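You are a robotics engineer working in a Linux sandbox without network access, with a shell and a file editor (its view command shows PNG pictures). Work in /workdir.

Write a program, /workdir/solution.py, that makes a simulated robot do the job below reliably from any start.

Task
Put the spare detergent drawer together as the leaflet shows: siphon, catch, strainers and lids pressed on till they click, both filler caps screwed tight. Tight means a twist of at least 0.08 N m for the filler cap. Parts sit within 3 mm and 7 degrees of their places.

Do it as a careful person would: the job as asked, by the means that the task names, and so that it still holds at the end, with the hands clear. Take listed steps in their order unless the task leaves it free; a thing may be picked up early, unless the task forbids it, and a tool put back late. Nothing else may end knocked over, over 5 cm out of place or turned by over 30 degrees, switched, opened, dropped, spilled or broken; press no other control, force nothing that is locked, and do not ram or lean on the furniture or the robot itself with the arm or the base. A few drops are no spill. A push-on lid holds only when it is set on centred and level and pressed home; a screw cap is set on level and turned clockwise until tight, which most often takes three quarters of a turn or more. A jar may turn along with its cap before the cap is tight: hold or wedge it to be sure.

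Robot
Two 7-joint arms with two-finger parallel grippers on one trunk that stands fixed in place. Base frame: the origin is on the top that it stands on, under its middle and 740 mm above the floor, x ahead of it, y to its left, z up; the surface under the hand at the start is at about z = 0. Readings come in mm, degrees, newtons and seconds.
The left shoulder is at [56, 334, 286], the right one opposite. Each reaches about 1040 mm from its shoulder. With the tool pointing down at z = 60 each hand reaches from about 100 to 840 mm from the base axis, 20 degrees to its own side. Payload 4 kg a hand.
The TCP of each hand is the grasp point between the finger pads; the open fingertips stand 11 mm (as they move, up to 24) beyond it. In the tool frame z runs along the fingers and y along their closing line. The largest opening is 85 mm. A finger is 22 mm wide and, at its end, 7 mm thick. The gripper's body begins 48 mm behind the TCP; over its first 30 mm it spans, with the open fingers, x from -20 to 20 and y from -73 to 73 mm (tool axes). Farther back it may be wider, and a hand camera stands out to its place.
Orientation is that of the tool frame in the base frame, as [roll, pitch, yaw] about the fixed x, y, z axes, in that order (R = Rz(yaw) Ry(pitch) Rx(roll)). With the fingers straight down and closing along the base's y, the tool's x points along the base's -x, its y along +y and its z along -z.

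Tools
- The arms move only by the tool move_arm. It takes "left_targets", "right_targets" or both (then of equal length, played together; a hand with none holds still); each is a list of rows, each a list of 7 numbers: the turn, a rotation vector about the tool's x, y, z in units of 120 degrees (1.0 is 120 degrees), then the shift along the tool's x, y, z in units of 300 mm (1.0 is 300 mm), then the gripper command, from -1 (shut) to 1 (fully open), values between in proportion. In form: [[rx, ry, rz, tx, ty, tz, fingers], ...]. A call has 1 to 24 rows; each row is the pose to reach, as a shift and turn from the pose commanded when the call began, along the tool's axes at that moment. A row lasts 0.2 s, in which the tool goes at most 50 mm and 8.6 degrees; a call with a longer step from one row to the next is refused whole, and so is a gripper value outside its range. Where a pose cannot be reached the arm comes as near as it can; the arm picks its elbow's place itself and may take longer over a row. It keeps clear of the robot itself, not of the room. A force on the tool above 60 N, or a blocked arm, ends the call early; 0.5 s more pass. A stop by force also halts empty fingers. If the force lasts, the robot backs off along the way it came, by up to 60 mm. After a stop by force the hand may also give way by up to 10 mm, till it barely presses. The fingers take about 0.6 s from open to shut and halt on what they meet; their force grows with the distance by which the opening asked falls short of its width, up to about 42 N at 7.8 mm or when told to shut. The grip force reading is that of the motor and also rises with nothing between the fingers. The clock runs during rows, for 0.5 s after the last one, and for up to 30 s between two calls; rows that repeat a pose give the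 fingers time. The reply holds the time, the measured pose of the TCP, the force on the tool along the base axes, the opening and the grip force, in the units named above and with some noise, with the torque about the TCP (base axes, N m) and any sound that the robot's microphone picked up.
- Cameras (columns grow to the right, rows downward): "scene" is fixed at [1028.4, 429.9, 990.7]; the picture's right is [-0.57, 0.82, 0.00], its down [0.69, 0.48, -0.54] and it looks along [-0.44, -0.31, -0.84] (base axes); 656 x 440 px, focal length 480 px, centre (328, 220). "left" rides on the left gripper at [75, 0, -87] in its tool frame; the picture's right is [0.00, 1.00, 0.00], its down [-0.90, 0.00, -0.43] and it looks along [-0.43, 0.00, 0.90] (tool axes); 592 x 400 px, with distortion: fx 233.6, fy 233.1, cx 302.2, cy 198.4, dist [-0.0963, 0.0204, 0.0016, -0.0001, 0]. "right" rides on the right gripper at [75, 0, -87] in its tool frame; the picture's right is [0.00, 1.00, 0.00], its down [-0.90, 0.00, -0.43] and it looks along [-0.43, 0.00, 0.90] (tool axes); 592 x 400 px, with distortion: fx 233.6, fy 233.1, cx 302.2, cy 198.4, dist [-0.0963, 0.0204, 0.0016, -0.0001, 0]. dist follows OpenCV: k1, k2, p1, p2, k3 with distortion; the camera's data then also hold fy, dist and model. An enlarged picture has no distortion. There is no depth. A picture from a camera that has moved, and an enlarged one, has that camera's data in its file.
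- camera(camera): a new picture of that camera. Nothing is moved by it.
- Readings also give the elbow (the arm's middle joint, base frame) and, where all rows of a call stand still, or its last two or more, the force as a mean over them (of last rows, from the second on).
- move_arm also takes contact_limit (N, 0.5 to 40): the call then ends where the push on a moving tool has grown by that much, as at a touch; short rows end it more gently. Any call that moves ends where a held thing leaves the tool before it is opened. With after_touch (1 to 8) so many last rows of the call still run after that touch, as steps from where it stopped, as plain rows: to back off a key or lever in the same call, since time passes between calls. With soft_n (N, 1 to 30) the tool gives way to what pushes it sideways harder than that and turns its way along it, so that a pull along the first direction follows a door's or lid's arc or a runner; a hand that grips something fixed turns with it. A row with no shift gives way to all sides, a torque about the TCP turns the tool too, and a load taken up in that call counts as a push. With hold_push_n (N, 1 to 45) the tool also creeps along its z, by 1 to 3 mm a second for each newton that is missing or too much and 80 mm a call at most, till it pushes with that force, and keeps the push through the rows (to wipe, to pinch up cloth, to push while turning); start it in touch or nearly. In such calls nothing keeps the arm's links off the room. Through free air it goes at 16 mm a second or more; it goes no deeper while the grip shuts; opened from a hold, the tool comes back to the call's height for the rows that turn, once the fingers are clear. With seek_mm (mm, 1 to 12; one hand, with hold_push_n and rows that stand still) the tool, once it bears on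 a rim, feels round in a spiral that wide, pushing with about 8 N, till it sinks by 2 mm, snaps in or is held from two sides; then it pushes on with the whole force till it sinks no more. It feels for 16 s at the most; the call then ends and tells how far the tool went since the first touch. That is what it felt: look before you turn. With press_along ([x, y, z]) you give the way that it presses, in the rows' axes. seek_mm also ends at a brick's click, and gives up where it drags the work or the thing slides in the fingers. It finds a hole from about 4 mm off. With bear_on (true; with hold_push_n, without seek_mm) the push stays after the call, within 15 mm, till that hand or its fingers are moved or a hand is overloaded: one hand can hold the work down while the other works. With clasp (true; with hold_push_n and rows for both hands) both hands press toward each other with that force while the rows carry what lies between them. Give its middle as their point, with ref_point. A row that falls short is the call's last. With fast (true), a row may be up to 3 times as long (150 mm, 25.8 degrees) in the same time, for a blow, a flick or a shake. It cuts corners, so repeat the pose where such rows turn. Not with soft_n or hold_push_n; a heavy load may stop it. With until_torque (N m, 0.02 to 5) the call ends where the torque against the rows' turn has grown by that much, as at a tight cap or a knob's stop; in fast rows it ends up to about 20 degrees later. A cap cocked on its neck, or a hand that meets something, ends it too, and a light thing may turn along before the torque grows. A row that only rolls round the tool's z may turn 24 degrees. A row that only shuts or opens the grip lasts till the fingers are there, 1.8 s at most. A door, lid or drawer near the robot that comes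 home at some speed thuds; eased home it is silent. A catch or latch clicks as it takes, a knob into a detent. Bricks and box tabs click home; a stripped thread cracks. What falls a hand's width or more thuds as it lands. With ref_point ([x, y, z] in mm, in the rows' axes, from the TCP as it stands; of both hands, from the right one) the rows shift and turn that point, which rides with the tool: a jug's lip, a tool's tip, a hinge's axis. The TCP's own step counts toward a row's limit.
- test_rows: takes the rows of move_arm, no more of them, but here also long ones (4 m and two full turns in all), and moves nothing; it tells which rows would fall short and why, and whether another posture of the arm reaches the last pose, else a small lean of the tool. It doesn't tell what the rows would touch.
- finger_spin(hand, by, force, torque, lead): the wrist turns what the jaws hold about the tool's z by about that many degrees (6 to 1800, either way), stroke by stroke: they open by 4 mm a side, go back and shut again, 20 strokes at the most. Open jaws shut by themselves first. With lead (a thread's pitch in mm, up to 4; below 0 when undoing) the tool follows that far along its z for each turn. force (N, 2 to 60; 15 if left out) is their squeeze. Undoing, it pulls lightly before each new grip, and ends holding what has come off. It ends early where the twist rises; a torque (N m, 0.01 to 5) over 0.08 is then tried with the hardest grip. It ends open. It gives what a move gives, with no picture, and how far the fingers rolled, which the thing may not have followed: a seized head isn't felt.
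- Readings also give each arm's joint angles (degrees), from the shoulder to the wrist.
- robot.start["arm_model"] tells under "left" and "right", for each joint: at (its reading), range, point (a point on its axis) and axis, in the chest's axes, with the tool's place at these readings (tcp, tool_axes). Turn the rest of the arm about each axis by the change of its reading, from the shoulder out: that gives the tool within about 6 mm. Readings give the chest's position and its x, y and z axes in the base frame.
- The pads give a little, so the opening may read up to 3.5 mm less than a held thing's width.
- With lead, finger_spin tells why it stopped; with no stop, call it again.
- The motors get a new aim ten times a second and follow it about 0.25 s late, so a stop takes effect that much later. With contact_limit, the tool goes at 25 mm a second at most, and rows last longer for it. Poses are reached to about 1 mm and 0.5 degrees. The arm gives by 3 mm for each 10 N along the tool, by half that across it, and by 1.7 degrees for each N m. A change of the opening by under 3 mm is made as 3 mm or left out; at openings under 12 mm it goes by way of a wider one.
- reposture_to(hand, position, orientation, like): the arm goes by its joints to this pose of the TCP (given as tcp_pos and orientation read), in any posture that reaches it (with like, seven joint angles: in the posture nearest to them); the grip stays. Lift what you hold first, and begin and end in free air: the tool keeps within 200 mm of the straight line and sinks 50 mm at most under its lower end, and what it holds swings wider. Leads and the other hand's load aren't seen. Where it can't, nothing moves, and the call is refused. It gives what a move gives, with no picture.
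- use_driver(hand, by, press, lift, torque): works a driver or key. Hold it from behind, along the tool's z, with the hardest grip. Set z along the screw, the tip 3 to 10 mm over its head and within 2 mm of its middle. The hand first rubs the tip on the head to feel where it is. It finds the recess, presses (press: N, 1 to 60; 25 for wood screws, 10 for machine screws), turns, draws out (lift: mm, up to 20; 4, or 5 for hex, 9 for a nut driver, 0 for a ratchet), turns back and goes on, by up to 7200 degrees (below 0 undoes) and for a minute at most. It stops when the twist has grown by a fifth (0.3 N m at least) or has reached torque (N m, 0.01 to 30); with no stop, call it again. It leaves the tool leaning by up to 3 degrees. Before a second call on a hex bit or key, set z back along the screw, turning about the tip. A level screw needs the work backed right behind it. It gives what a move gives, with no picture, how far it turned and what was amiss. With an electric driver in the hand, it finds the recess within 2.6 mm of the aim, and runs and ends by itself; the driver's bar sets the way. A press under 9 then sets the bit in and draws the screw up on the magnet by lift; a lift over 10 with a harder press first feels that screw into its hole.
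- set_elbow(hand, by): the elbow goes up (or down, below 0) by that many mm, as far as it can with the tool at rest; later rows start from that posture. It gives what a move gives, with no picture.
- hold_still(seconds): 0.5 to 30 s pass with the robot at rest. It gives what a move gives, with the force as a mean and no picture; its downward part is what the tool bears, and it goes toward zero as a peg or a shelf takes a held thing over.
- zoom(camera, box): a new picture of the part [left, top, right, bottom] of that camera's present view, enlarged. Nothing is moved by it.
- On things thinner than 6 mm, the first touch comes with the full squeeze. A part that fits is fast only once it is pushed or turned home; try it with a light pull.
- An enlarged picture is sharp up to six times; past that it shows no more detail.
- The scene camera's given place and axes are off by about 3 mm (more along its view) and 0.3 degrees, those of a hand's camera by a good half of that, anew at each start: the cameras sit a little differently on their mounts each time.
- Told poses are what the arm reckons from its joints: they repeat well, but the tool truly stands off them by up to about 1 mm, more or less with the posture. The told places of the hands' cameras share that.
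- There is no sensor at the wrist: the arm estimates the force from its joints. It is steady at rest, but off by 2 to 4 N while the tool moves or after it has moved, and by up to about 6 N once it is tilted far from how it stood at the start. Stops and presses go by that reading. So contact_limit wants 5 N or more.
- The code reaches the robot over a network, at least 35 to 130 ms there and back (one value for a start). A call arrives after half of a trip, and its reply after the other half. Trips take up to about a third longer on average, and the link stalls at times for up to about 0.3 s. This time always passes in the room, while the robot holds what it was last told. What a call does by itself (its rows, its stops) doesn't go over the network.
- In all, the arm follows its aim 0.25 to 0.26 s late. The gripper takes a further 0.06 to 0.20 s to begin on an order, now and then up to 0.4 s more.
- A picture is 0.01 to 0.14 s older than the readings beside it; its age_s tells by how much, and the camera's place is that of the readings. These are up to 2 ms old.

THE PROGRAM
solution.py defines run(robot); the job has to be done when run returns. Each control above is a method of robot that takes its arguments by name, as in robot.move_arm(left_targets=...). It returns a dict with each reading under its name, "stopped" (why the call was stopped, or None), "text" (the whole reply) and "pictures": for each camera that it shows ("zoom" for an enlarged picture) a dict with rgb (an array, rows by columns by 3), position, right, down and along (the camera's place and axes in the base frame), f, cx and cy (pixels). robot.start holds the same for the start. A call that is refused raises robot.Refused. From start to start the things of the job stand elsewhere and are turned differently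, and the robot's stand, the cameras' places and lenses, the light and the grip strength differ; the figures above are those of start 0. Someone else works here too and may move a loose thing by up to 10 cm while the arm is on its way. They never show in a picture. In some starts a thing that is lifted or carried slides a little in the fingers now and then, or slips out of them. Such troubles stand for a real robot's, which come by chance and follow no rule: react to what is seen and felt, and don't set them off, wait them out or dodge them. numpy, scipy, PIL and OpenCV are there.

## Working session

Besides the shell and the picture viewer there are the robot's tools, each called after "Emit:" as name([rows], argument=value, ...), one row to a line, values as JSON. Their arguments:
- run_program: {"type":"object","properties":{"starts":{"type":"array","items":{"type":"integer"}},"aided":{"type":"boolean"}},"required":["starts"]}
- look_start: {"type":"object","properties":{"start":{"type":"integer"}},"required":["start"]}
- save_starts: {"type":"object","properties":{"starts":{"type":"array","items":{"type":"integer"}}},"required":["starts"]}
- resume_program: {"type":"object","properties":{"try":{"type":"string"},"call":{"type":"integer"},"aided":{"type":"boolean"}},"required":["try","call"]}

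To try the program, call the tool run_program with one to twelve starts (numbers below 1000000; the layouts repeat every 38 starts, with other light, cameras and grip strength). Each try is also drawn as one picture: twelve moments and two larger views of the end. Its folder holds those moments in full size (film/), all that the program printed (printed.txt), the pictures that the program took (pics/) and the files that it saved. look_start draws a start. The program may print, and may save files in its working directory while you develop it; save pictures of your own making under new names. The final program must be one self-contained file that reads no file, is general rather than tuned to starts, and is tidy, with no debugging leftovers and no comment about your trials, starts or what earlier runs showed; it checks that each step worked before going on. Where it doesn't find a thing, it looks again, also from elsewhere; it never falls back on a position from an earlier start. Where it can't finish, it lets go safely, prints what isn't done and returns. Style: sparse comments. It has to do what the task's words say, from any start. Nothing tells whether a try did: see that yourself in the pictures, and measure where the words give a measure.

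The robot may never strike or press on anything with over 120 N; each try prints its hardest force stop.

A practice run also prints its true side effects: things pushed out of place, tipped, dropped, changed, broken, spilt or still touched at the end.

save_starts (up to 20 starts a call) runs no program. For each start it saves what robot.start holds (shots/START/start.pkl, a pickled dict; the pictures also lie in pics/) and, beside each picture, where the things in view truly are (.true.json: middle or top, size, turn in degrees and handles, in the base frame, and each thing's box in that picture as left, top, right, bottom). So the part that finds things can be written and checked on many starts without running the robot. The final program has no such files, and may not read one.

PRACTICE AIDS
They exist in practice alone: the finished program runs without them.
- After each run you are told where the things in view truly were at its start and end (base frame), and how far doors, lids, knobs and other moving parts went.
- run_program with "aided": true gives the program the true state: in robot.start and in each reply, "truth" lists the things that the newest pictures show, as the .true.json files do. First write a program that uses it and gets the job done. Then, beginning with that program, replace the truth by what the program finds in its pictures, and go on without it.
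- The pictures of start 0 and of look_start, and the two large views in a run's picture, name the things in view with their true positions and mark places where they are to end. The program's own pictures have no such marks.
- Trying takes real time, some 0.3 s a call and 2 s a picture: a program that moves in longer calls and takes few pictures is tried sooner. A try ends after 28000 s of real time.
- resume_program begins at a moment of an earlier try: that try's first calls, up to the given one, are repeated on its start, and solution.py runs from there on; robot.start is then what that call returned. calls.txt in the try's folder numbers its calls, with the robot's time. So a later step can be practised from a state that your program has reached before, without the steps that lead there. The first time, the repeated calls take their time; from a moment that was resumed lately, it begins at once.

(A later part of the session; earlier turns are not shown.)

View /workdir/start0/pics/000_scene.png

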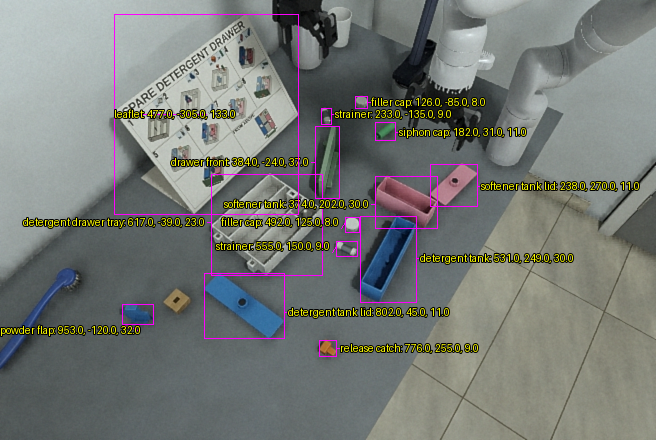

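```bash
cd /workdir && export OPENBLAS_NUM_THREADS=1 && python3 lay.py | cut -c1-260 | tail -55 && python3 mont.py v/c.png 3 1 shots/{2,9,11,19,30,34}/pics/000_scene.png
```

```text
0 14 [617.0, -39.0, 23.0] 86.0 [170.0, 216.0, 45.0] [395.1, 236.5, 309.2] [364.0, -93.9, 347.6] [-180.0, 0.1, 179.9] [179.9, 0.0, -179.9] [0.1, 0.3, 285.7] [1028.  430.  991.] 480.5 (440, 656, 3) 233.6 (400, 592, 3)
1 15 [331.0, -46.0, 23.0] -149.0 [170.0, 216.0, 45.0] [471.6, 270.9, 316.1] [426.4, -172.3, 311.6] [-179.9, 0.1, -179.9] [180.0, 0.0, -180.0] [-0.1, 0.1, 285.9] [-591. -852.  899.] 604.4 (440, 656, 3) 233.6 (400, 592, 3)
2 16 [318.0, -85.0, 23.0] -85.0 [170.0, 216.0, 45.0] [460.2, 288.5, 299.1] [442.2, -124.2, 300.1] [-180.0, 0.0, -180.0] [-179.9, -0.1, -180.0] [-0.1, -0.1, 285.7] [-14. 420. 949.] 565.3 (440, 656, 3) 233.6 (400, 592, 3)
3 15 [299.0, 71.0, 23.0] -91.0 [170.0, 216.0, 45.0] [418.3, 395.4, 354.3] [452.6, -79.2, 288.7] [-179.9, 0.1, -179.9] [180.0, 0.0, 180.0] [-0.1, -0.1, 285.7] [-703. 1525. 1413.] 604.4 (440, 656, 3) 233.6 (400, 592, 3)
4 16 [257.0, -317.0, 23.0] 90.0 [170.0, 216.0, 45.0] [538.3, -76.5, 306.5] [422.7, -622.2, 254.0] [-180.0, 0.0, -180.0] [-180.0, 0.0, -180.0] [0.0, 0.1, 285.9] [-41. 222. 959.] 393.9 (440, 656, 3) 233.6 (400, 592, 3)
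5 14 [385.0, -205.0, 23.0] 124.0 [170.0, 216.0, 45.0] [374.7, -31.2, 350.0] [495.7, -523.2, 249.4] [-179.9, -0.1, -180.0] [180.0, 0.0, 180.0] [0.1, -0.0, 285.9] [ 852. -897.  710.] 484.3 (440, 656, 3) 233.6 (400, 592, 3)
6 16 [291.0, -128.0, 23.0] -84.0 [170.0, 216.0, 45.0] [419.3, 189.1, 338.4] [482.8, -250.6, 317.1] [180.0, 0.1, 180.0] [-180.0, 0.1, 179.9] [-0.1, 0.1, 285.8] [-374.  631. 1040.] 604.4 (440, 656, 3) 233.6 (400, 592, 3)
7 16 [339.0, -47.0, 23.0] -99.0 [170.0, 216.0, 45.0] [471.6, 270.3, 248.1] [374.7, -34.5, 331.2] [-179.9, -0.1, -179.9] [180.0, 0.0, -180.0] [0.0, -0.1, 285.9] [-552.  770. 1516.] 604.4 (440, 656, 3) 233.6 (400, 592, 3)
8 16 [365.0, -5.0, 23.0] -108.0 [170.0, 216.0, 45.0] [466.4, 278.7, 254.1] [359.8, -108.1, 353.7] [180.0, 0.0, 180.0] [180.0, -0.2, 179.9] [-0.0, 0.1, 285.8] [ 198. -803.  681.] 482.0 (440, 656, 3) 233.6 (400, 592, 3)
9 15 [310.0, -97.0, 23.0] 100.0 [170.0, 216.0, 45.0] [539.6, 65.0, 324.4] [360.9, -285.0, 345.3] [-179.9, 0.0, -179.8] [-180.0, 0.0, -180.0] [-0.1, 0.0, 285.7] [-212.  318.  792.] 471.9 (440, 656, 3) 233.6 (400, 592, 3)
10 16 [271.0, 164.0, 23.0] 82.0 [170.0, 216.0, 45.0] [420.7, 524.0, 338.1] [368.9, 72.1, 340.4] [180.0, 0.0, -179.9] [180.0, 0.0, -180.0] [0.0, 0.1, 285.7] [-268. 1575.  976.] 604.4 (440, 656, 3) 233.6 (400, 592, 3)
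11 16 [263.0, -230.0, 23.0] -87.0 [170.0, 216.0, 45.0] [544.2, -4.8, 286.8] [388.7, -557.9, 296.9] [180.0, 0.1, 180.0] [180.0, 0.0, -179.9] [0.0, 0.0, 285.6] [-413.  687.  905.] 604.4 (440, 656, 3) 233.6 (400, 592, 3)
12 16 [331.0, 112.0, 23.0] -93.0 [170.0, 216.0, 45.0] [415.8, 432.9, 295.8] [370.8, 63.1, 246.2] [-180.0, 0.0, -179.9] [179.9, -0.1, -180.0] [0.0, 0.0, 285.9] [ 343. -700.  551.] 466.2 (440, 656, 3) 233.6 (400, 592, 3)
13 15 [289.0, 324.0, 23.0] -86.0 [170.0, 216.0, 45.0] [408.7, 475.6, 283.4] [375.7, 21.4, 303.0] [180.0, 0.1, 180.0] [180.0, 0.0, -179.9] [-0.1, 0.2, 285.6] [-691. 1170. 1267.] 604.4 (440, 656, 3) 233.6 (400, 592, 3)
14 16 [312.0, -32.0, 23.0] -91.0 [170.0, 216.0, 45.0] [479.4, 256.1, 251.0] [500.8, -211.2, 301.6] [-180.0, 0.1, 180.0] [-180.0, 0.0, 180.0] [-0.1, 0.0, 285.8] [-575. 1143. 1048.] 604.4 (440, 656, 3) 233.6 (400, 592, 3)
15 16 [284.0, 306.0, 23.0] -101.0 [170.0, 216.0, 45.0] [418.4, 625.5, 277.0] [376.1, 6.6, 287.4] [180.0, 0.0, -180.0] [-180.0, 0.0, 180.0] [0.1, -0.1, 285.8] [-223. -394. 1190.] 604.4 (440, 656, 3) 233.6 (400, 592, 3)
16 15 [296.0, -173.0, 23.0] -87.0 [170.0, 216.0, 45.0] [540.2, 61.3, 302.5] [517.1, -362.1, 275.4] [179.9, 0.1, -179.9] [179.9, 0.0, -180.0] [0.1, -0.1, 285.7] [-13. 409. 871.] 463.7 (440, 656, 3) 233.6 (400, 592, 3)
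17 14 [416.0, 171.0, 23.0] -129.0 [170.0, 216.0, 45.0] [424.6, 558.9, 338.8] [375.1, 29.9, 261.0] [180.0, 0.0, -180.0] [-179.9, -0.1, 179.9] [0.0, 0.1, 285.9] [-587. -197. 1030.] 604.4 (440, 656, 3) 233.6 (400, 592, 3)
18 15 [386.0, -166.0, 23.0] 106.0 [170.0, 216.0, 45.0] [538.4, 74.1, 308.3] [413.0, -353.9, 331.9] [-179.9, 0.0, -179.8] [-180.0, 0.1, 180.0] [0.0, 0.0, 285.7] [-411.  678. 1019.] 604.4 (440, 656, 3) 233.6 (400, 592, 3)
19 16 [283.0, -342.0, 23.0] -90.0 [170.0, 216.0, 45.0] [542.9, -25.9, 292.9] [477.2, -523.4, 321.5] [180.0, 0.0, -180.0] [-180.0, 0.1, 180.0] [0.2, -0.0, 285.6] [ 16. 270. 899.] 467.3 (440, 656, 3) 233.6 (400, 592, 3)
20 16 [375.0, 23.0, 23.0] -88.0 [170.0, 216.0, 45.0] [491.4, 344.4, 256.4] [361.5, -104.2, 351.4] [179.9, 0.0, 179.9] [180.0, 0.0, 180.0] [-0.1, 0.2, 285.5] [-229. -400.  942.] 604.4 (440, 656, 3) 233.6 (400, 592, 3)
21 16 [274.0, -19.0, 23.0] -1.0 [170.0, 216.0, 45.0] [473.3, 267.0, 258.3] [435.8, -148.3, 295.5] [180.0, 0.0, -179.9] [-180.0, 0.1, -180.0] [0.3, 0.1, 285.8] [ 210. -799.  699.] 509.7 (440, 656, 3) 233.6 (400, 592, 3)
22 16 [325.0, 0.0, 23.0] -90.0 [170.0, 216.0, 45.0] [461.6, 285.6, 261.9] [443.3, -121.2, 300.4] [-179.9, 0.0, 179.8] [-179.9, 0.0, 179.8] [0.2, -0.0, 285.9] [-131.  492.  835.] 579.3 (440, 656, 3) 233.6 (400, 592, 3)
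23 16 [339.0, 96.0, 23.0] -86.0 [170.0, 216.0, 45.0] [435.9, 463.4, 261.7] [375.9, 26.6, 292.6] [-180.0, 0.0, 180.0] [180.0, -0.1, 179.8] [0.1, -0.1, 285.7] [ 90. 880. 679.] 507.0 (440, 656, 3) 233.6 (400, 592, 3)
24 16 [308.0, 10.0, 23.0] -92.0 [170.0, 216.0, 45.0] [496.7, 221.2, 291.1] [429.7, -163.4, 350.5] [-180.0, 0.0, -179.9] [179.9, 0.0, -180.0] [0.1, -0.1, 285.8] [ 165.   49. 1054.] 518.5 (440, 656, 3) 233.6 (400, 592, 3)
25 16 [325.0, 0.0, 23.0] -90.0 [170.0, 216.0, 45.0] [485.4, 245.0, 310.8] [435.7, -146.9, 285.6] [-179.9, 0.0, -179.9] [-180.0, 0.0, -180.0] [-0.0, -0.1, 285.9] [ -10.  142. 1138.] 525.5 (440, 656, 3) 233.6 (400, 592, 3)
26 16 [346.0, 99.0, 23.0] -97.0 [170.0, 216.0, 45.0] [437.5, 530.5, 263.3] [376.0, -3.4, 255.6] [-180.0, 0.0, -180.0] [180.0, 0.0, 180.0] [-0.1, -0.0, 285.8] [-600.  747.  966.] 604.4 (440, 656, 3) 233.6 (400, 592, 3)
27 15 [325.0, 100.0, 23.0] -90.0 [170.0, 216.0, 45.0] [434.5, 510.2, 306.9] [375.9, 15.2, 247.5] [-180.0, 0.0, -180.0] [-180.0, 0.0, -180.0] [-0.1, 0.1, 285.8] [-113.  -23. 1097.] 516.6 (440, 656, 3) 233.6 (400, 592, 3)
28 16 [269.0, -337.0, 23.0] -94.0 [170.0, 216.0, 45.0] [377.2, -1.5, 351.2] [430.1, -457.0, 282.3] [-179.9, 0.1, -179.8] [179.9, 0.2, 179.9] [0.2, -0.2, 285.6] [-132. -842.  994.] 448.9 (440, 656, 3) 233.6 (400, 592, 3)
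29 15 [288.0, 268.0, 23.0] -87.0 [170.0, 216.0, 45.0] [453.9, 546.5, 347.5] [373.9, 42.6, 273.4] [-180.0, 0.0, -179.9] [180.0, 0.0, -180.0] [-0.2, 0.2, 285.8] [-119. -303.  946.] 415.6 (440, 656, 3) 233.6 (400, 592, 3)
30 16 [325.0, 0.0, 23.0] -90.0 [170.0, 216.0, 45.0] [495.7, 224.5, 252.3] [437.0, -140.3, 348.7] [-179.9, 0.1, -179.9] [179.9, -0.1, -180.0] [0.0, -0.1, 285.8] [  48.  201. 1012.] 547.5 (440, 656, 3) 233.6 (400, 592, 3)
31 15 [309.0, -77.0, 23.0] -92.0 [170.0, 216.0, 45.0] [432.0, 156.0, 308.0] [415.9, -196.4, 332.9] [-179.9, 0.1, 179.9] [-180.0, 0.0, 180.0] [-0.1, 0.1, 285.7] [ 103. -824.  800.] 470.1 (440, 656, 3) 233.6 (400, 592, 3)
32 14 [395.0, -156.0, 23.0] -37.0 [170.0, 216.0, 45.0] [543.3, -12.1, 293.0] [415.5, -596.3, 341.7] [-180.0, 0.0, 180.0] [180.0, -0.1, 179.9] [-0.3, -0.1, 285.8] [-359.    5.  884.] 559.5 (440, 656, 3) 233.6 (400, 592, 3)
33 16 [284.0, -197.0, 23.0] -86.0 [170.0, 216.0, 45.0] [541.7, 50.9, 299.4] [370.0, -273.7, 340.4] [180.0, 0.1, -179.9] [180.0, 0.1, -180.0] [0.2, 0.1, 285.6] [ 18. 303. 930.] 453.1 (440, 656, 3) 233.6 (400, 592, 3)
34 16 [309.0, 122.0, 23.0] -89.0 [170.0, 216.0, 45.0] [456.2, 626.2, 307.0] [374.5, 31.7, 340.4] [-180.0, 0.0, 179.9] [180.0, 0.0, -179.9] [-0.1, -0.0, 285.7] [-448. 1296. 1223.] 604.4 (440, 656, 3) 233.6 (400, 592, 3)
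35 16 [315.0, -99.0, 23.0] -3.0 [170.0, 216.0, 45.0] [414.0, 198.8, 301.7] [438.0, -140.0, 315.9] [-180.0, -0.1, -179.8] [180.0, 0.0, 180.0] [-0.1, -0.1, 285.9] [-191.  321.  892.] 474.6 (440, 656, 3) 233.6 (400, 592, 3)
36 15 [414.0, 278.0, 23.0] -137.0 [170.0, 216.0, 45.0] [433.1, 449.6, 317.8] [373.3, 50.1, 258.6] [179.9, 0.3, 179.8] [-180.0, 0.0, 180.0] [0.2, 0.1, 285.6] [ 627. 1008.  755.] 544.1 (440, 656, 3) 233.6 (400, 592, 3)
37 15 [345.0, 191.0, 23.0] 90.0 [170.0, 216.0, 45.0] [388.5, 448.4, 325.2] [374.8, 31.6, 353.7] [-180.0, -0.1, 180.0] [180.0, 0.0, -180.0] [-0.0, 0.0, 285.9] [-190. -333.  922.] 401.6 (440, 656, 3) 233.6 (400, 592, 3)
detergent drawer tray {((170.0, 216.0, 45.0), 0, (0.0, 45.0))}
powder flap {((54.0, 22.0, 64.0), 0, (0.0, 64.0))}
drawer front {((180.0, 40.0, 74.0), 0, (0.0, 74.0))}
detergent tank {((50.0, 192.0, 60.0), 0, (0.0, 60.0))}
softener tank {((50.0, 140.0, 60.0), 0, (0.0, 60.0))}
siphon cap {((22.0, 22.0, 60.0), 90, (0.0, 22.0))}
release catch {((26.0, 18.0, 32.0), 90, (0.0, 18.0))}
strainer {((18.0, 18.0, 48.0), 90, (0.0, 18.0))}
detergent tank lid {((50.0, 192.0, 22.0), 0, (0.0, 23.0))}
filler cap {((34.0, 34.0, 16.0), 0, (0.0, 16.0))}
softener tank lid {((50.0, 140.0, 22.0), 0, (0.0, 23.0))}
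leaflet {((420.0, 193.0, 265.0), 0, (0.0, 265.0))}
catch block {((40.0, 40.0, 18.0), 0, (0.0, 18.0))}
dish brush {((250.0, 50.0, 39.0), 0, (0.0, 39.0))}
plastic cup {((74.0, 72.0, 100.0), 0, (0.0, 100.0))}
```

View /workdir/v/a.png

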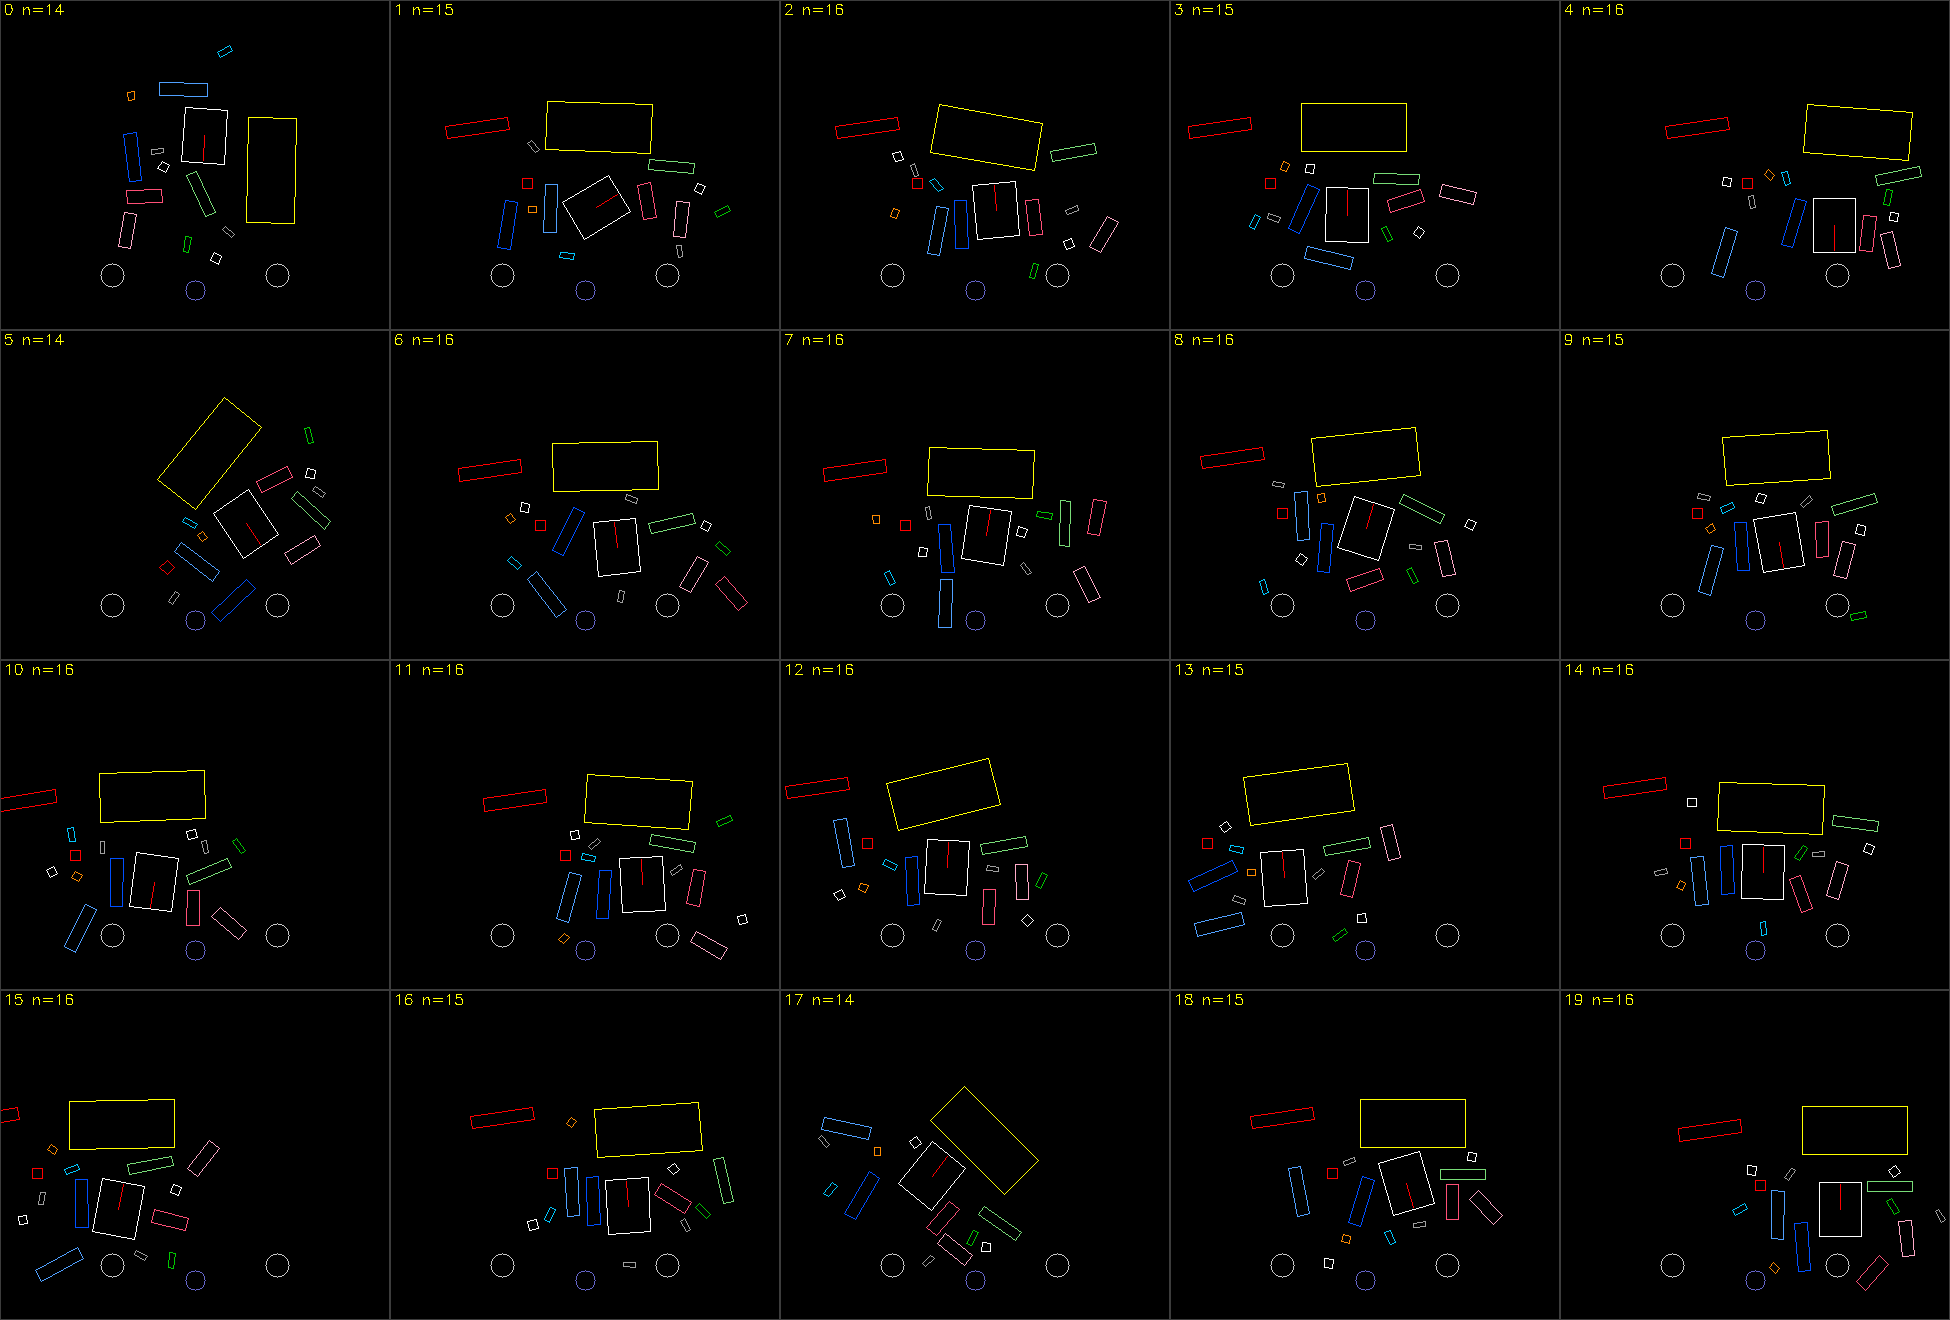

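View /workdir/v/c.png

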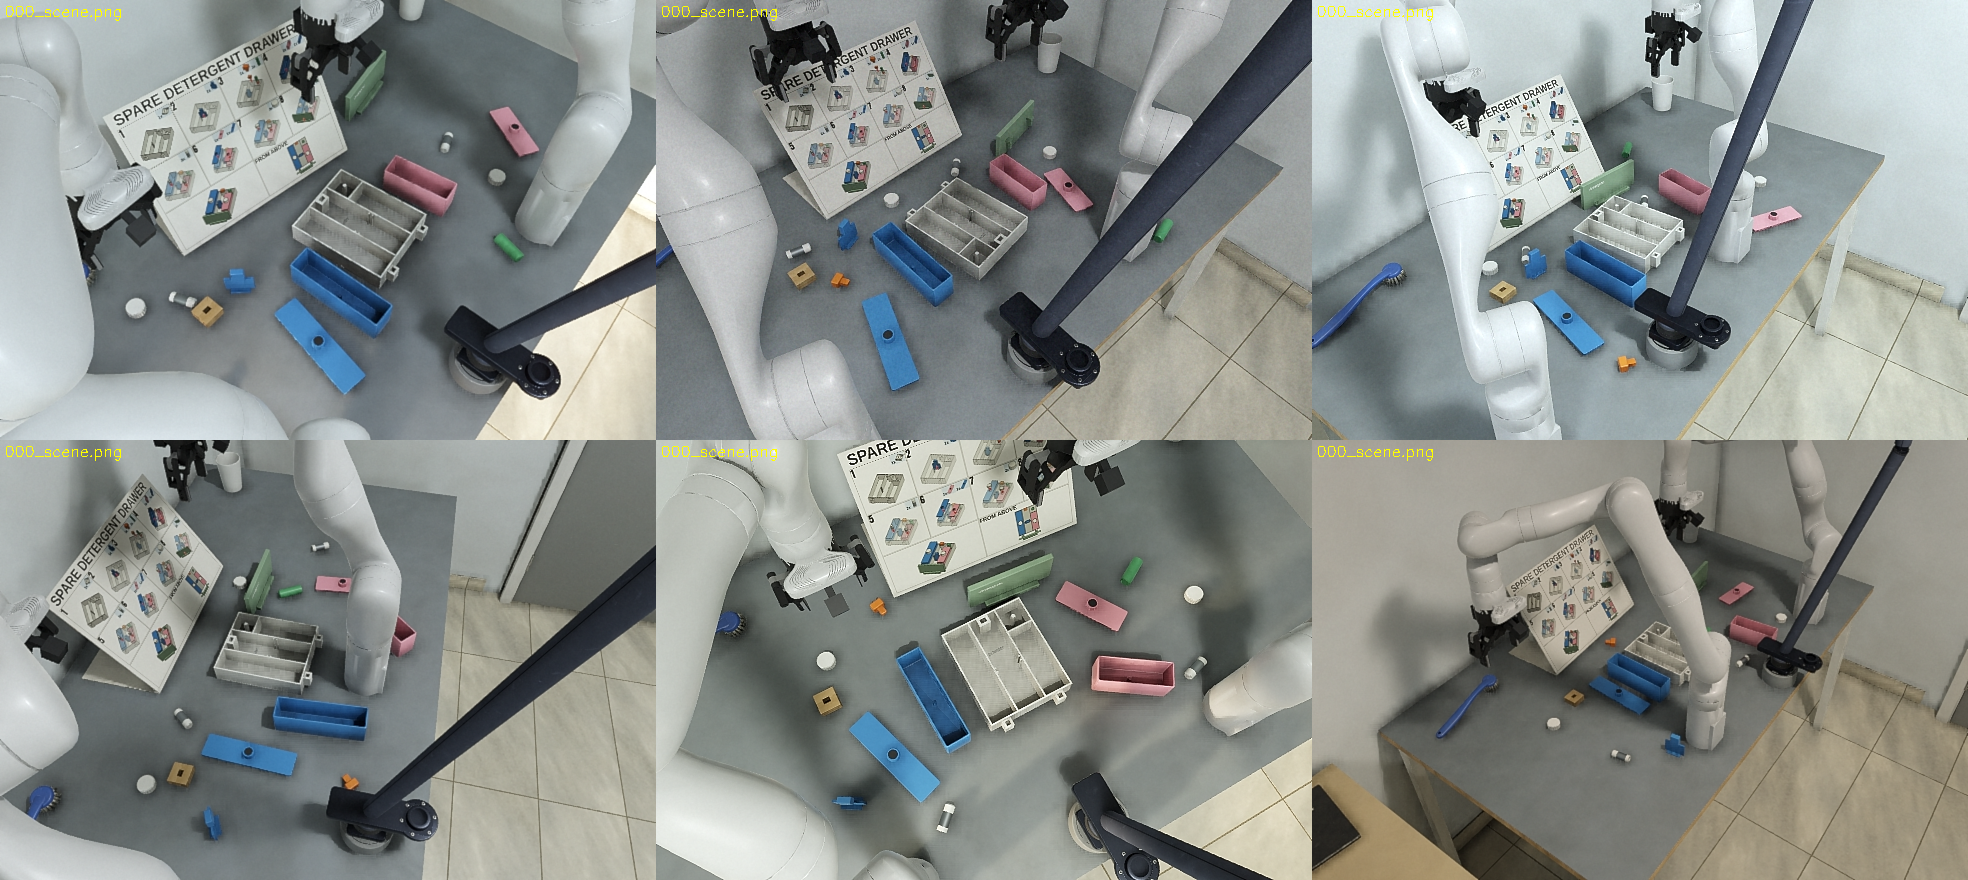

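```bash
cd /workdir && export OPENBLAS_NUM_THREADS=1 && cp -r src /tmp/src_bak_1 && python3 - <<'EOF'
import re
p='src/b_parts.py'; s=open(p).read()
old=s[s.index("def white(rgb):"):s.index("class Grasps:")]
new='''def pale(bright, warm):
    """Likewise for things that are brighter and warmer than the table but have no colour."""
    def likeness(rgb):
        a, b = chroma(rgb)
        level = np.log(np.asarray(rgb, np.float32).mean(-1) / 100 + 0.01)
        return np.clip(0.25 + bright * level + warm * (a - b), 0, 1) * np.clip(3 - np.hypot(a, b) / 0.1, 0, 1)
    return likeness


blue, pink, orange, tan = hue(146, 0.45, 0.25), hue(10, 0.3, 0.3), hue(-54, 0.65, 0.3), hue(-64, 0.4, 0.2)
green, pale_green = hue(217, 0.45, 0.2), hue(236, 0.18, 0.25)
white, cream = pale(0.8, 1.5), pale(0.2, 4)


'''
s=s.replace(old,new)
s=s.replace("return Kind(Shape(solids, marks), white, zones=[","return Kind(Shape(solids, marks), cream, zones=[")
s=s.replace("return Kind(Shape([panel, prop], step=8), white, coloured=Shape([panel], step=8))","""return Kind(Shape([panel, prop], step=8), cream, coloured=Shape([panel], step=8))


def block_kind():
    return Kind(Shape([block(40, 40, (0, 18))], step=2), tan, 4)""")
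s=s.replace("cap, lid, (0, 0, 10.5), 12, (0.9, 0.9), 'screw')","cap, lid, (0, 0, 12.6), 9.9, (0.9, 0.9), 'screw')")
s=s.replace('''@functools.cache
def gripper_boxes(''','''@functools.cache
def limb_shape(length):
    return Shape([lathe([(60, -45), (104, -15), (104, length + 15), (60, length + 45)])], step=200)


@functools.cache
def gripper_boxes(''')
open(p,'w').write(s)

p='src/e_hand.py'; s=open(p).read()
old=s[s.index("    def blockers(self):"):s.index("    def look(self")]
new='''    def blockers(self, q=None):
        """The shapes and poses of what the arm hides from a camera."""
        points, _, tools = self.arm.forward(self.q if q is None else q)
        T = self.T if q is None else tools[0]
        joints = [points[0, 1] * (1, 1, 0), *points[0, [1, 3, 5]], apply(T, -160 * Z)]
        limbs = [(limb_shape(round(np.linalg.norm(b - a), -1)), pose(aligned(Z, unit(b - a)), a))
                 for a, b in zip(joints, joints[1:])]
        return [(finger_shape(int(np.clip(self.opening, 0, 85))), T)] + limbs

'''
s=s.replace(old,new).replace("self.blockers()[:1] + self.other.blockers()[:1]","self.blockers() + self.other.blockers()")
open(p,'w').write(s)
EOF
cat > src/g_search.py <<'EOF'


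# ---------------------------------------------------------------- spotting things by their colour

def table_grid(step, x=(-160, 1100), y=(-1100, 1100)):
    return np.stack(np.meshgrid(np.arange(*x, step), np.arange(*y, step), 0.0), -1).reshape(-1, 3)


def table_balance(view):
    """The gains that make the table grey 100; it is colder than the pale things on it."""
    spots = table_grid(10, (100, 560), (-450, 450))
    colours = view.colours(view.project(spots[view.sees(spots)])[0], 1.5)
    a, b = chroma(colours)
    plain = np.hypot(a - np.median(a), b - np.median(b)) < 0.2
    low, high = np.percentile((a - b)[plain], (10, 45))
    return 100 / np.median(colours[plain & (a - b >= low) & (a - b <= high)], 0)


def probes(shape, eye, depth, count=28):
    """Pairs of points just inside and just outside a shape's outline."""
    at, _, out, length, rim = shape.edges_from(eye)
    pairs = at[:, None] + out[:, None] * [[-depth], [depth]]
    covered = shape.hides(eye, (2 * pairs - eye).reshape(-1, 3), slack=0).reshape(-1, 2)
    run = np.cumsum(length * (rim & covered[:, 0] & ~covered[:, 1]) + 1e-9)
    return pairs[np.searchsorted(run, (np.arange(count) + 0.5) / count * run[-1])]


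def probe_depth(kind):
    return max(3.0, kind.shape.reach / 14)


@functools.cache
def probe_table(kind, way):
    """The probes of a thing that lies in one of its ways, for all slopes and bearings of the line of sight."""
    rest, shape = kind.rests[way], kind.coloured
    eyes = [[shape.middle + 700 * rest[:3, :3].T @ turn(Z, bearing) @ turn(Y, slope) @ Z
             for bearing in range(10, 370, 20)] for slope in range(7, 75, 15)]
    return apply(rest, [[probes(shape, eye, probe_depth(kind)) for eye in row] for row in eyes]).astype(np.float32)


def contrast(likeness):
    """How clearly each pair of probes has the colour inside and not outside."""
    return np.clip(2.5 * (likeness[..., 0] - likeness[..., 1]), -0.3, 1)


def uncovered(view, others):
    """The pixels that show the table or things not yet known."""
    pixels = np.stack(np.meshgrid(*(np.arange(1, n, 3) for n in view.size)), -1)
    seen = view.sees(view.on_level(pixels.reshape(-1, 2), 2), others).reshape(pixels.shape[:2])
    seen = cv2.resize(seen.astype(np.uint8), view.size, interpolation=cv2.INTER_NEAREST)
    return cv2.erode(seen, np.ones((3, 3))) > 0


def sightings(kind, views, masks, spots, ways=1, most=10):
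    """Poses on the table at which the views show a kind's colour in its outline, the clearest first."""
    depth, maps, blobs = probe_depth(kind), [], 0
    for view, mask in zip(views, masks):
        likeness = kind.tint(cv2.GaussianBlur(view.rgb, (0, 0), 0.25 * depth))
        maps.append(np.where(mask, likeness, np.nan).astype(np.float32))
        pixels, distance = view.project(spots + kind.rests[0][2] @ np.r_[kind.shape.middle, 1] * Z)
        size = kind.shape.reach * view.f / (1.3 * view.eye[2])
        near, wide = (cv2.GaussianBlur(likeness * mask, (0, 0), k * size)
                      / (cv2.GaussianBlur(mask.astype(np.float32), (0, 0), k * size) + e) for k, e in ((0.4, 0.2), (1, 0.01)))
        blobs += np.where(view.inside(pixels), sample(near - wide, pixels), 0)
    spots = spots[np.argsort(-blobs)[:2500]].astype(np.float32)
    found = []
    for way, rest in enumerate(kind.rests[:ways]):
        period = 360 / kind.turns if abs(rest[2, 2]) > 0.99 else 360
        yaws = np.linspace(0, period, 1 if period < 20 else int(period * kind.shape.reach / (80 * depth)), endpoint=False)
        total, count = np.zeros((2, len(yaws), len(spots)))
        for view, likeness in zip(views, maps):
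            sight = unit(view.eye - spots - apply(rest, kind.shape.middle))
            slope = np.minimum(np.degrees(np.arccos(sight[:, 2])) // 15, 4).astype(int)
            bearing = np.degrees(np.arctan2(sight[:, 1], sight[:, 0]))
            for k, yaw in enumerate(yaws):
                pairs = probe_table(kind, way)[slope, ((bearing - yaw) // 20 % 18).astype(int)]
                pairs = pairs.reshape(len(spots), -1, 3) @ turn(Z, -yaw).astype(np.float32) + spots[:, None]
                worth = contrast(sample(likeness, view.project(pairs)[0]).reshape(len(spots), -1, 2))
                total[k] += np.nansum(worth, 1)
                count[k] += np.isfinite(worth).sum(1)
        scores = total / np.maximum(0.75 * count + 7, 20)
        while len(found) < most * (way + 1) and scores.max() > 0.25:
            k, i = np.unravel_index(scores.argmax(), scores.shape)
            found.append((scores[k, i], pose(turn(Z, yaws[k]), spots[i]) @ rest))
            alike = np.abs((yaws - yaws[k] + period / 2) % period - period / 2) < 45
            close = np.linalg.norm(spots - spots[i], axis=1) < 0.8 * kind.shape.reach
            scores[np.outer(alike, close) | (close & (scores < 0.7 * scores[k, i]))] = 0
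    return sorted(found, key=lambda pair: -pair[0])[:most]


def sample(image, pixels):
    flat = np.asarray(pixels, np.float32).reshape(-1, 2)
    flat = np.resize(flat, (len(flat) // 1000 + 1, 1000, 2))
    found = cv2.remap(image, flat, None, cv2.INTER_LINEAR, borderValue=np.nan)
    return found.ravel()[:pixels.size // 2].reshape(pixels.shape[:-1])
EOF
cat > t12.py <<'EOF'
exec(open('dev/shot.py').read())
import sys
L=[int(a) for a in sys.argv[1:]] or range(38)
res={}
for i in L:
    H,room,leaflet,tray,parts=setup(i)
    st=H[0].robot.start
    sc=View(st['pictures']['scene']); sc.blockers=H[0].blockers()+H[1].blockers()
    V=hand_views(H)+[sc]
    for v in V: v.rgb*=table_balance(v).astype(np.float32); v.blurs={}
    blk=Thing('block',block_kind())
    for b in truth_of(i):
        if b['name']=='catch block': blk.put(pose(turn(Z,b['yaw']),np.r_[b['centre'][:2],0]))
    big=[p for p in parts if p.shape.reach>60]; small=[p for p in parts if p.shape.reach<60]+[blk]
    known=[]; t0=time.time()
    for group,vs in (([leaflet],[V]),([tray],[V]),(big,[[v] for v in V[:2]]),(small,[[v] for v in V[:2]])):
        for views in vs:
            masks=[uncovered(v,known) for v in views]
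            for kind in dict.fromkeys(p.kind for p in group):
                mine=[p for p in group if p.kind is kind and p.known]
                if not mine: continue
                spots=table_grid(1.3*probe_depth(kind))
                if len(views)==1: spots=spots[views[0].inside(views[0].project(spots)[0])&(np.linalg.norm(spots-views[0].eye,axis=1)<800)]
                S=sightings(kind,views,masks,spots)
                def ok(p,T):
                    d=np.linalg.norm(apply(T,p.shape.middle)-p.middle)
                    a=angle_between(p.T@kind.symmetries,T).min()
                    return d<2.5*probe_depth(kind) and a<18
                def near(p,T): return np.linalg.norm(apply(T,p.shape.middle)-p.middle)<p.shape.reach
                nm=mine[0].name.split(' of')[0]; r=res.setdefault(nm,{'true':[],'false':[],'miss':[]})
                for p in mine:
                    vis=max(v.sees(apply(p.T,p.kind.coloured.at),known).mean() for v in views)
                    hit=[(k,s) for k,(s,T) in enumerate(S) if ok(p,T)]
                    if hit: r['true'].append(hit[0])
                    elif vis>.7 and np.linalg.norm(p.middle-views[0].eye)<750: r['miss'].append((i,V.index(views[0]),round(vis,1)))
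                r['false']+= [(round(s,2),i,V.index(views[0])) for s,T in S if not any(near(p,T) for p in mine)]
        known+=[(p.shape,p.T) for p in group if p.known]
print('t',time.time()-t0)
for n,r in res.items():
    t=np.array(r['true']); f=sorted(r['false'])[::-1]
    print(f"{n:15s} n={len(t)} score",np.percentile(t[:,1],(0,10,50)),'rank',np.percentile(t[:,0],(50,90,100)),'false',len(f),[(float(a),b,c) for a,b,c in f[:3]],'miss',len(r['miss']),[(a,b,float(c)) for a,b,c in r['miss'][:6]])
EOF
time python3 t12.py 0 1 2 3
```

```text
t 7.662460565567017
leaflet         n=4 score [0.54 0.64 0.89] rank [0.5 3.8 5. ] false 31 [(0.89, 3, 0), (0.83, 3, 0), (0.67, 1, 0)] miss 0 []
tray            n=4 score [0.79 0.8  0.9 ] rank [0. 0. 0.] false 30 [(0.76, 1, 0), (0.72, 1, 0), (0.68, 2, 0)] miss 0 []
detergent tank  n=6 score [0.45 0.49 0.89] rank [0. 1. 1.] false 17 [(0.64, 1, 1), (0.6, 1, 0), (0.56, 0, 1)] miss 0 []
softener tank   n=5 score [0.91 0.91 0.92] rank [0. 0. 0.] false 11 [(0.91, 0, 0), (0.73, 3, 1), (0.58, 1, 1)] miss 0 []
detergent lid   n=4 score [0.75 0.77 0.87] rank [0. 0. 0.] false 33 [(0.76, 0, 1), (0.72, 0, 0), (0.7, 1, 0)] miss 0 []
softener lid    n=4 score [0.91 0.92 0.96] rank [0. 0. 0.] false 31 [(0.75, 3, 0), (0.7, 3, 1), (0.6, 0, 1)] miss 0 []
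drawer front    n=6 score [0.87 0.89 0.98] rank [0. 0. 0.] false 12 [(0.64, 0, 1), (0.47, 3, 0), (0.47, 3, 0)] miss 0 []
powder flap     n=3 score [0.93 0.94 0.97] rank [0. 0. 0.] false 13 [(0.58, 0, 0), (0.5, 0, 0), (0.43, 0, 0)] miss 0 []
release catch   n=7 score [0.67 0.82 0.97] rank [0.  1.2 3. ] false 40 [(0.7, 2, 1), (0.67, 2, 1), (0.66, 2, 1)] miss 0 []
siphon cap      n=2 score [0.92 0.93 0.96] rank [0.5 0.9 1. ] false 5 [(0.37, 1, 1), (0.36, 3, 0), (0.34, 3, 0)] miss 0 []
strainer        n=2 score [0.7  0.72 0.77] rank [1.5 1.9 2. ] false 56 [(0.55, 2, 0), (0.53, 2, 1), (0.53, 2, 1)] miss 8 [(0, 0, 1.0), (0, 0, 1.0), (0, 1, 1.0), (0, 1, 1.0), (1, 0, 1.0), (1, 1, 1.0)]
filler cap      n=5 score [0.8  0.82 0.92] rank [0. 0. 0.] false 52 [(0.49, 2, 1), (0.45, 3, 0), (0.45, 2, 0)] miss 2 [(0, 1, 1.0), (2, 1, 1.0)]
block           n=6 score [0.8  0.88 0.98] rank [0. 0. 0.] false 23 [(0.48, 2, 0), (0.46, 1, 0), (0.45, 1, 0)] miss 0 []
real	0m30.826s
user	0m31.699s
sys	0m1.009s
```

```bash
cd /workdir && export OPENBLAS_NUM_THREADS=1 && cat > t13.py <<'EOF'
exec(open('dev/shot.py').read())
ims=[]
for i,k in((0,0),(0,1),(1,0),(2,1)):
    H,room,leaflet,tray,parts=setup(i)
    v=hand_views(H)[k]; v.rgb*=table_balance(v).astype(np.float32); v.blurs={}
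    known=[(p.shape,p.T) for p in [leaflet,tray]+parts if p.shape.reach>60]
    m=uncovered(v,known)
    ims.append(draw(v,[(p.shape,p.T) for p in parts if 'strainer' in p.name and p.known][:0]))
    w=white(cv2.GaussianBlur(v.rgb,(0,0),.75)); im=np.dstack([w*255]*3).astype(np.uint8); im[~m,2]//=2; im[~m,0]=150
    for p in parts:
        if ('strainer' in p.name or 'filler' in p.name) and p.known: cv2.circle(im,v.project(p.middle)[0].astype(int),22,(0,0,255),1)
    ims.append(im)
    c=cream(cv2.GaussianBlur(v.rgb,(0,0),2)); ims.append(np.dstack([c*255]*3).astype(np.uint8))
mont(ims,3,'v/a.png')
EOF
python3 t13.py
```

```text
(no output)
```

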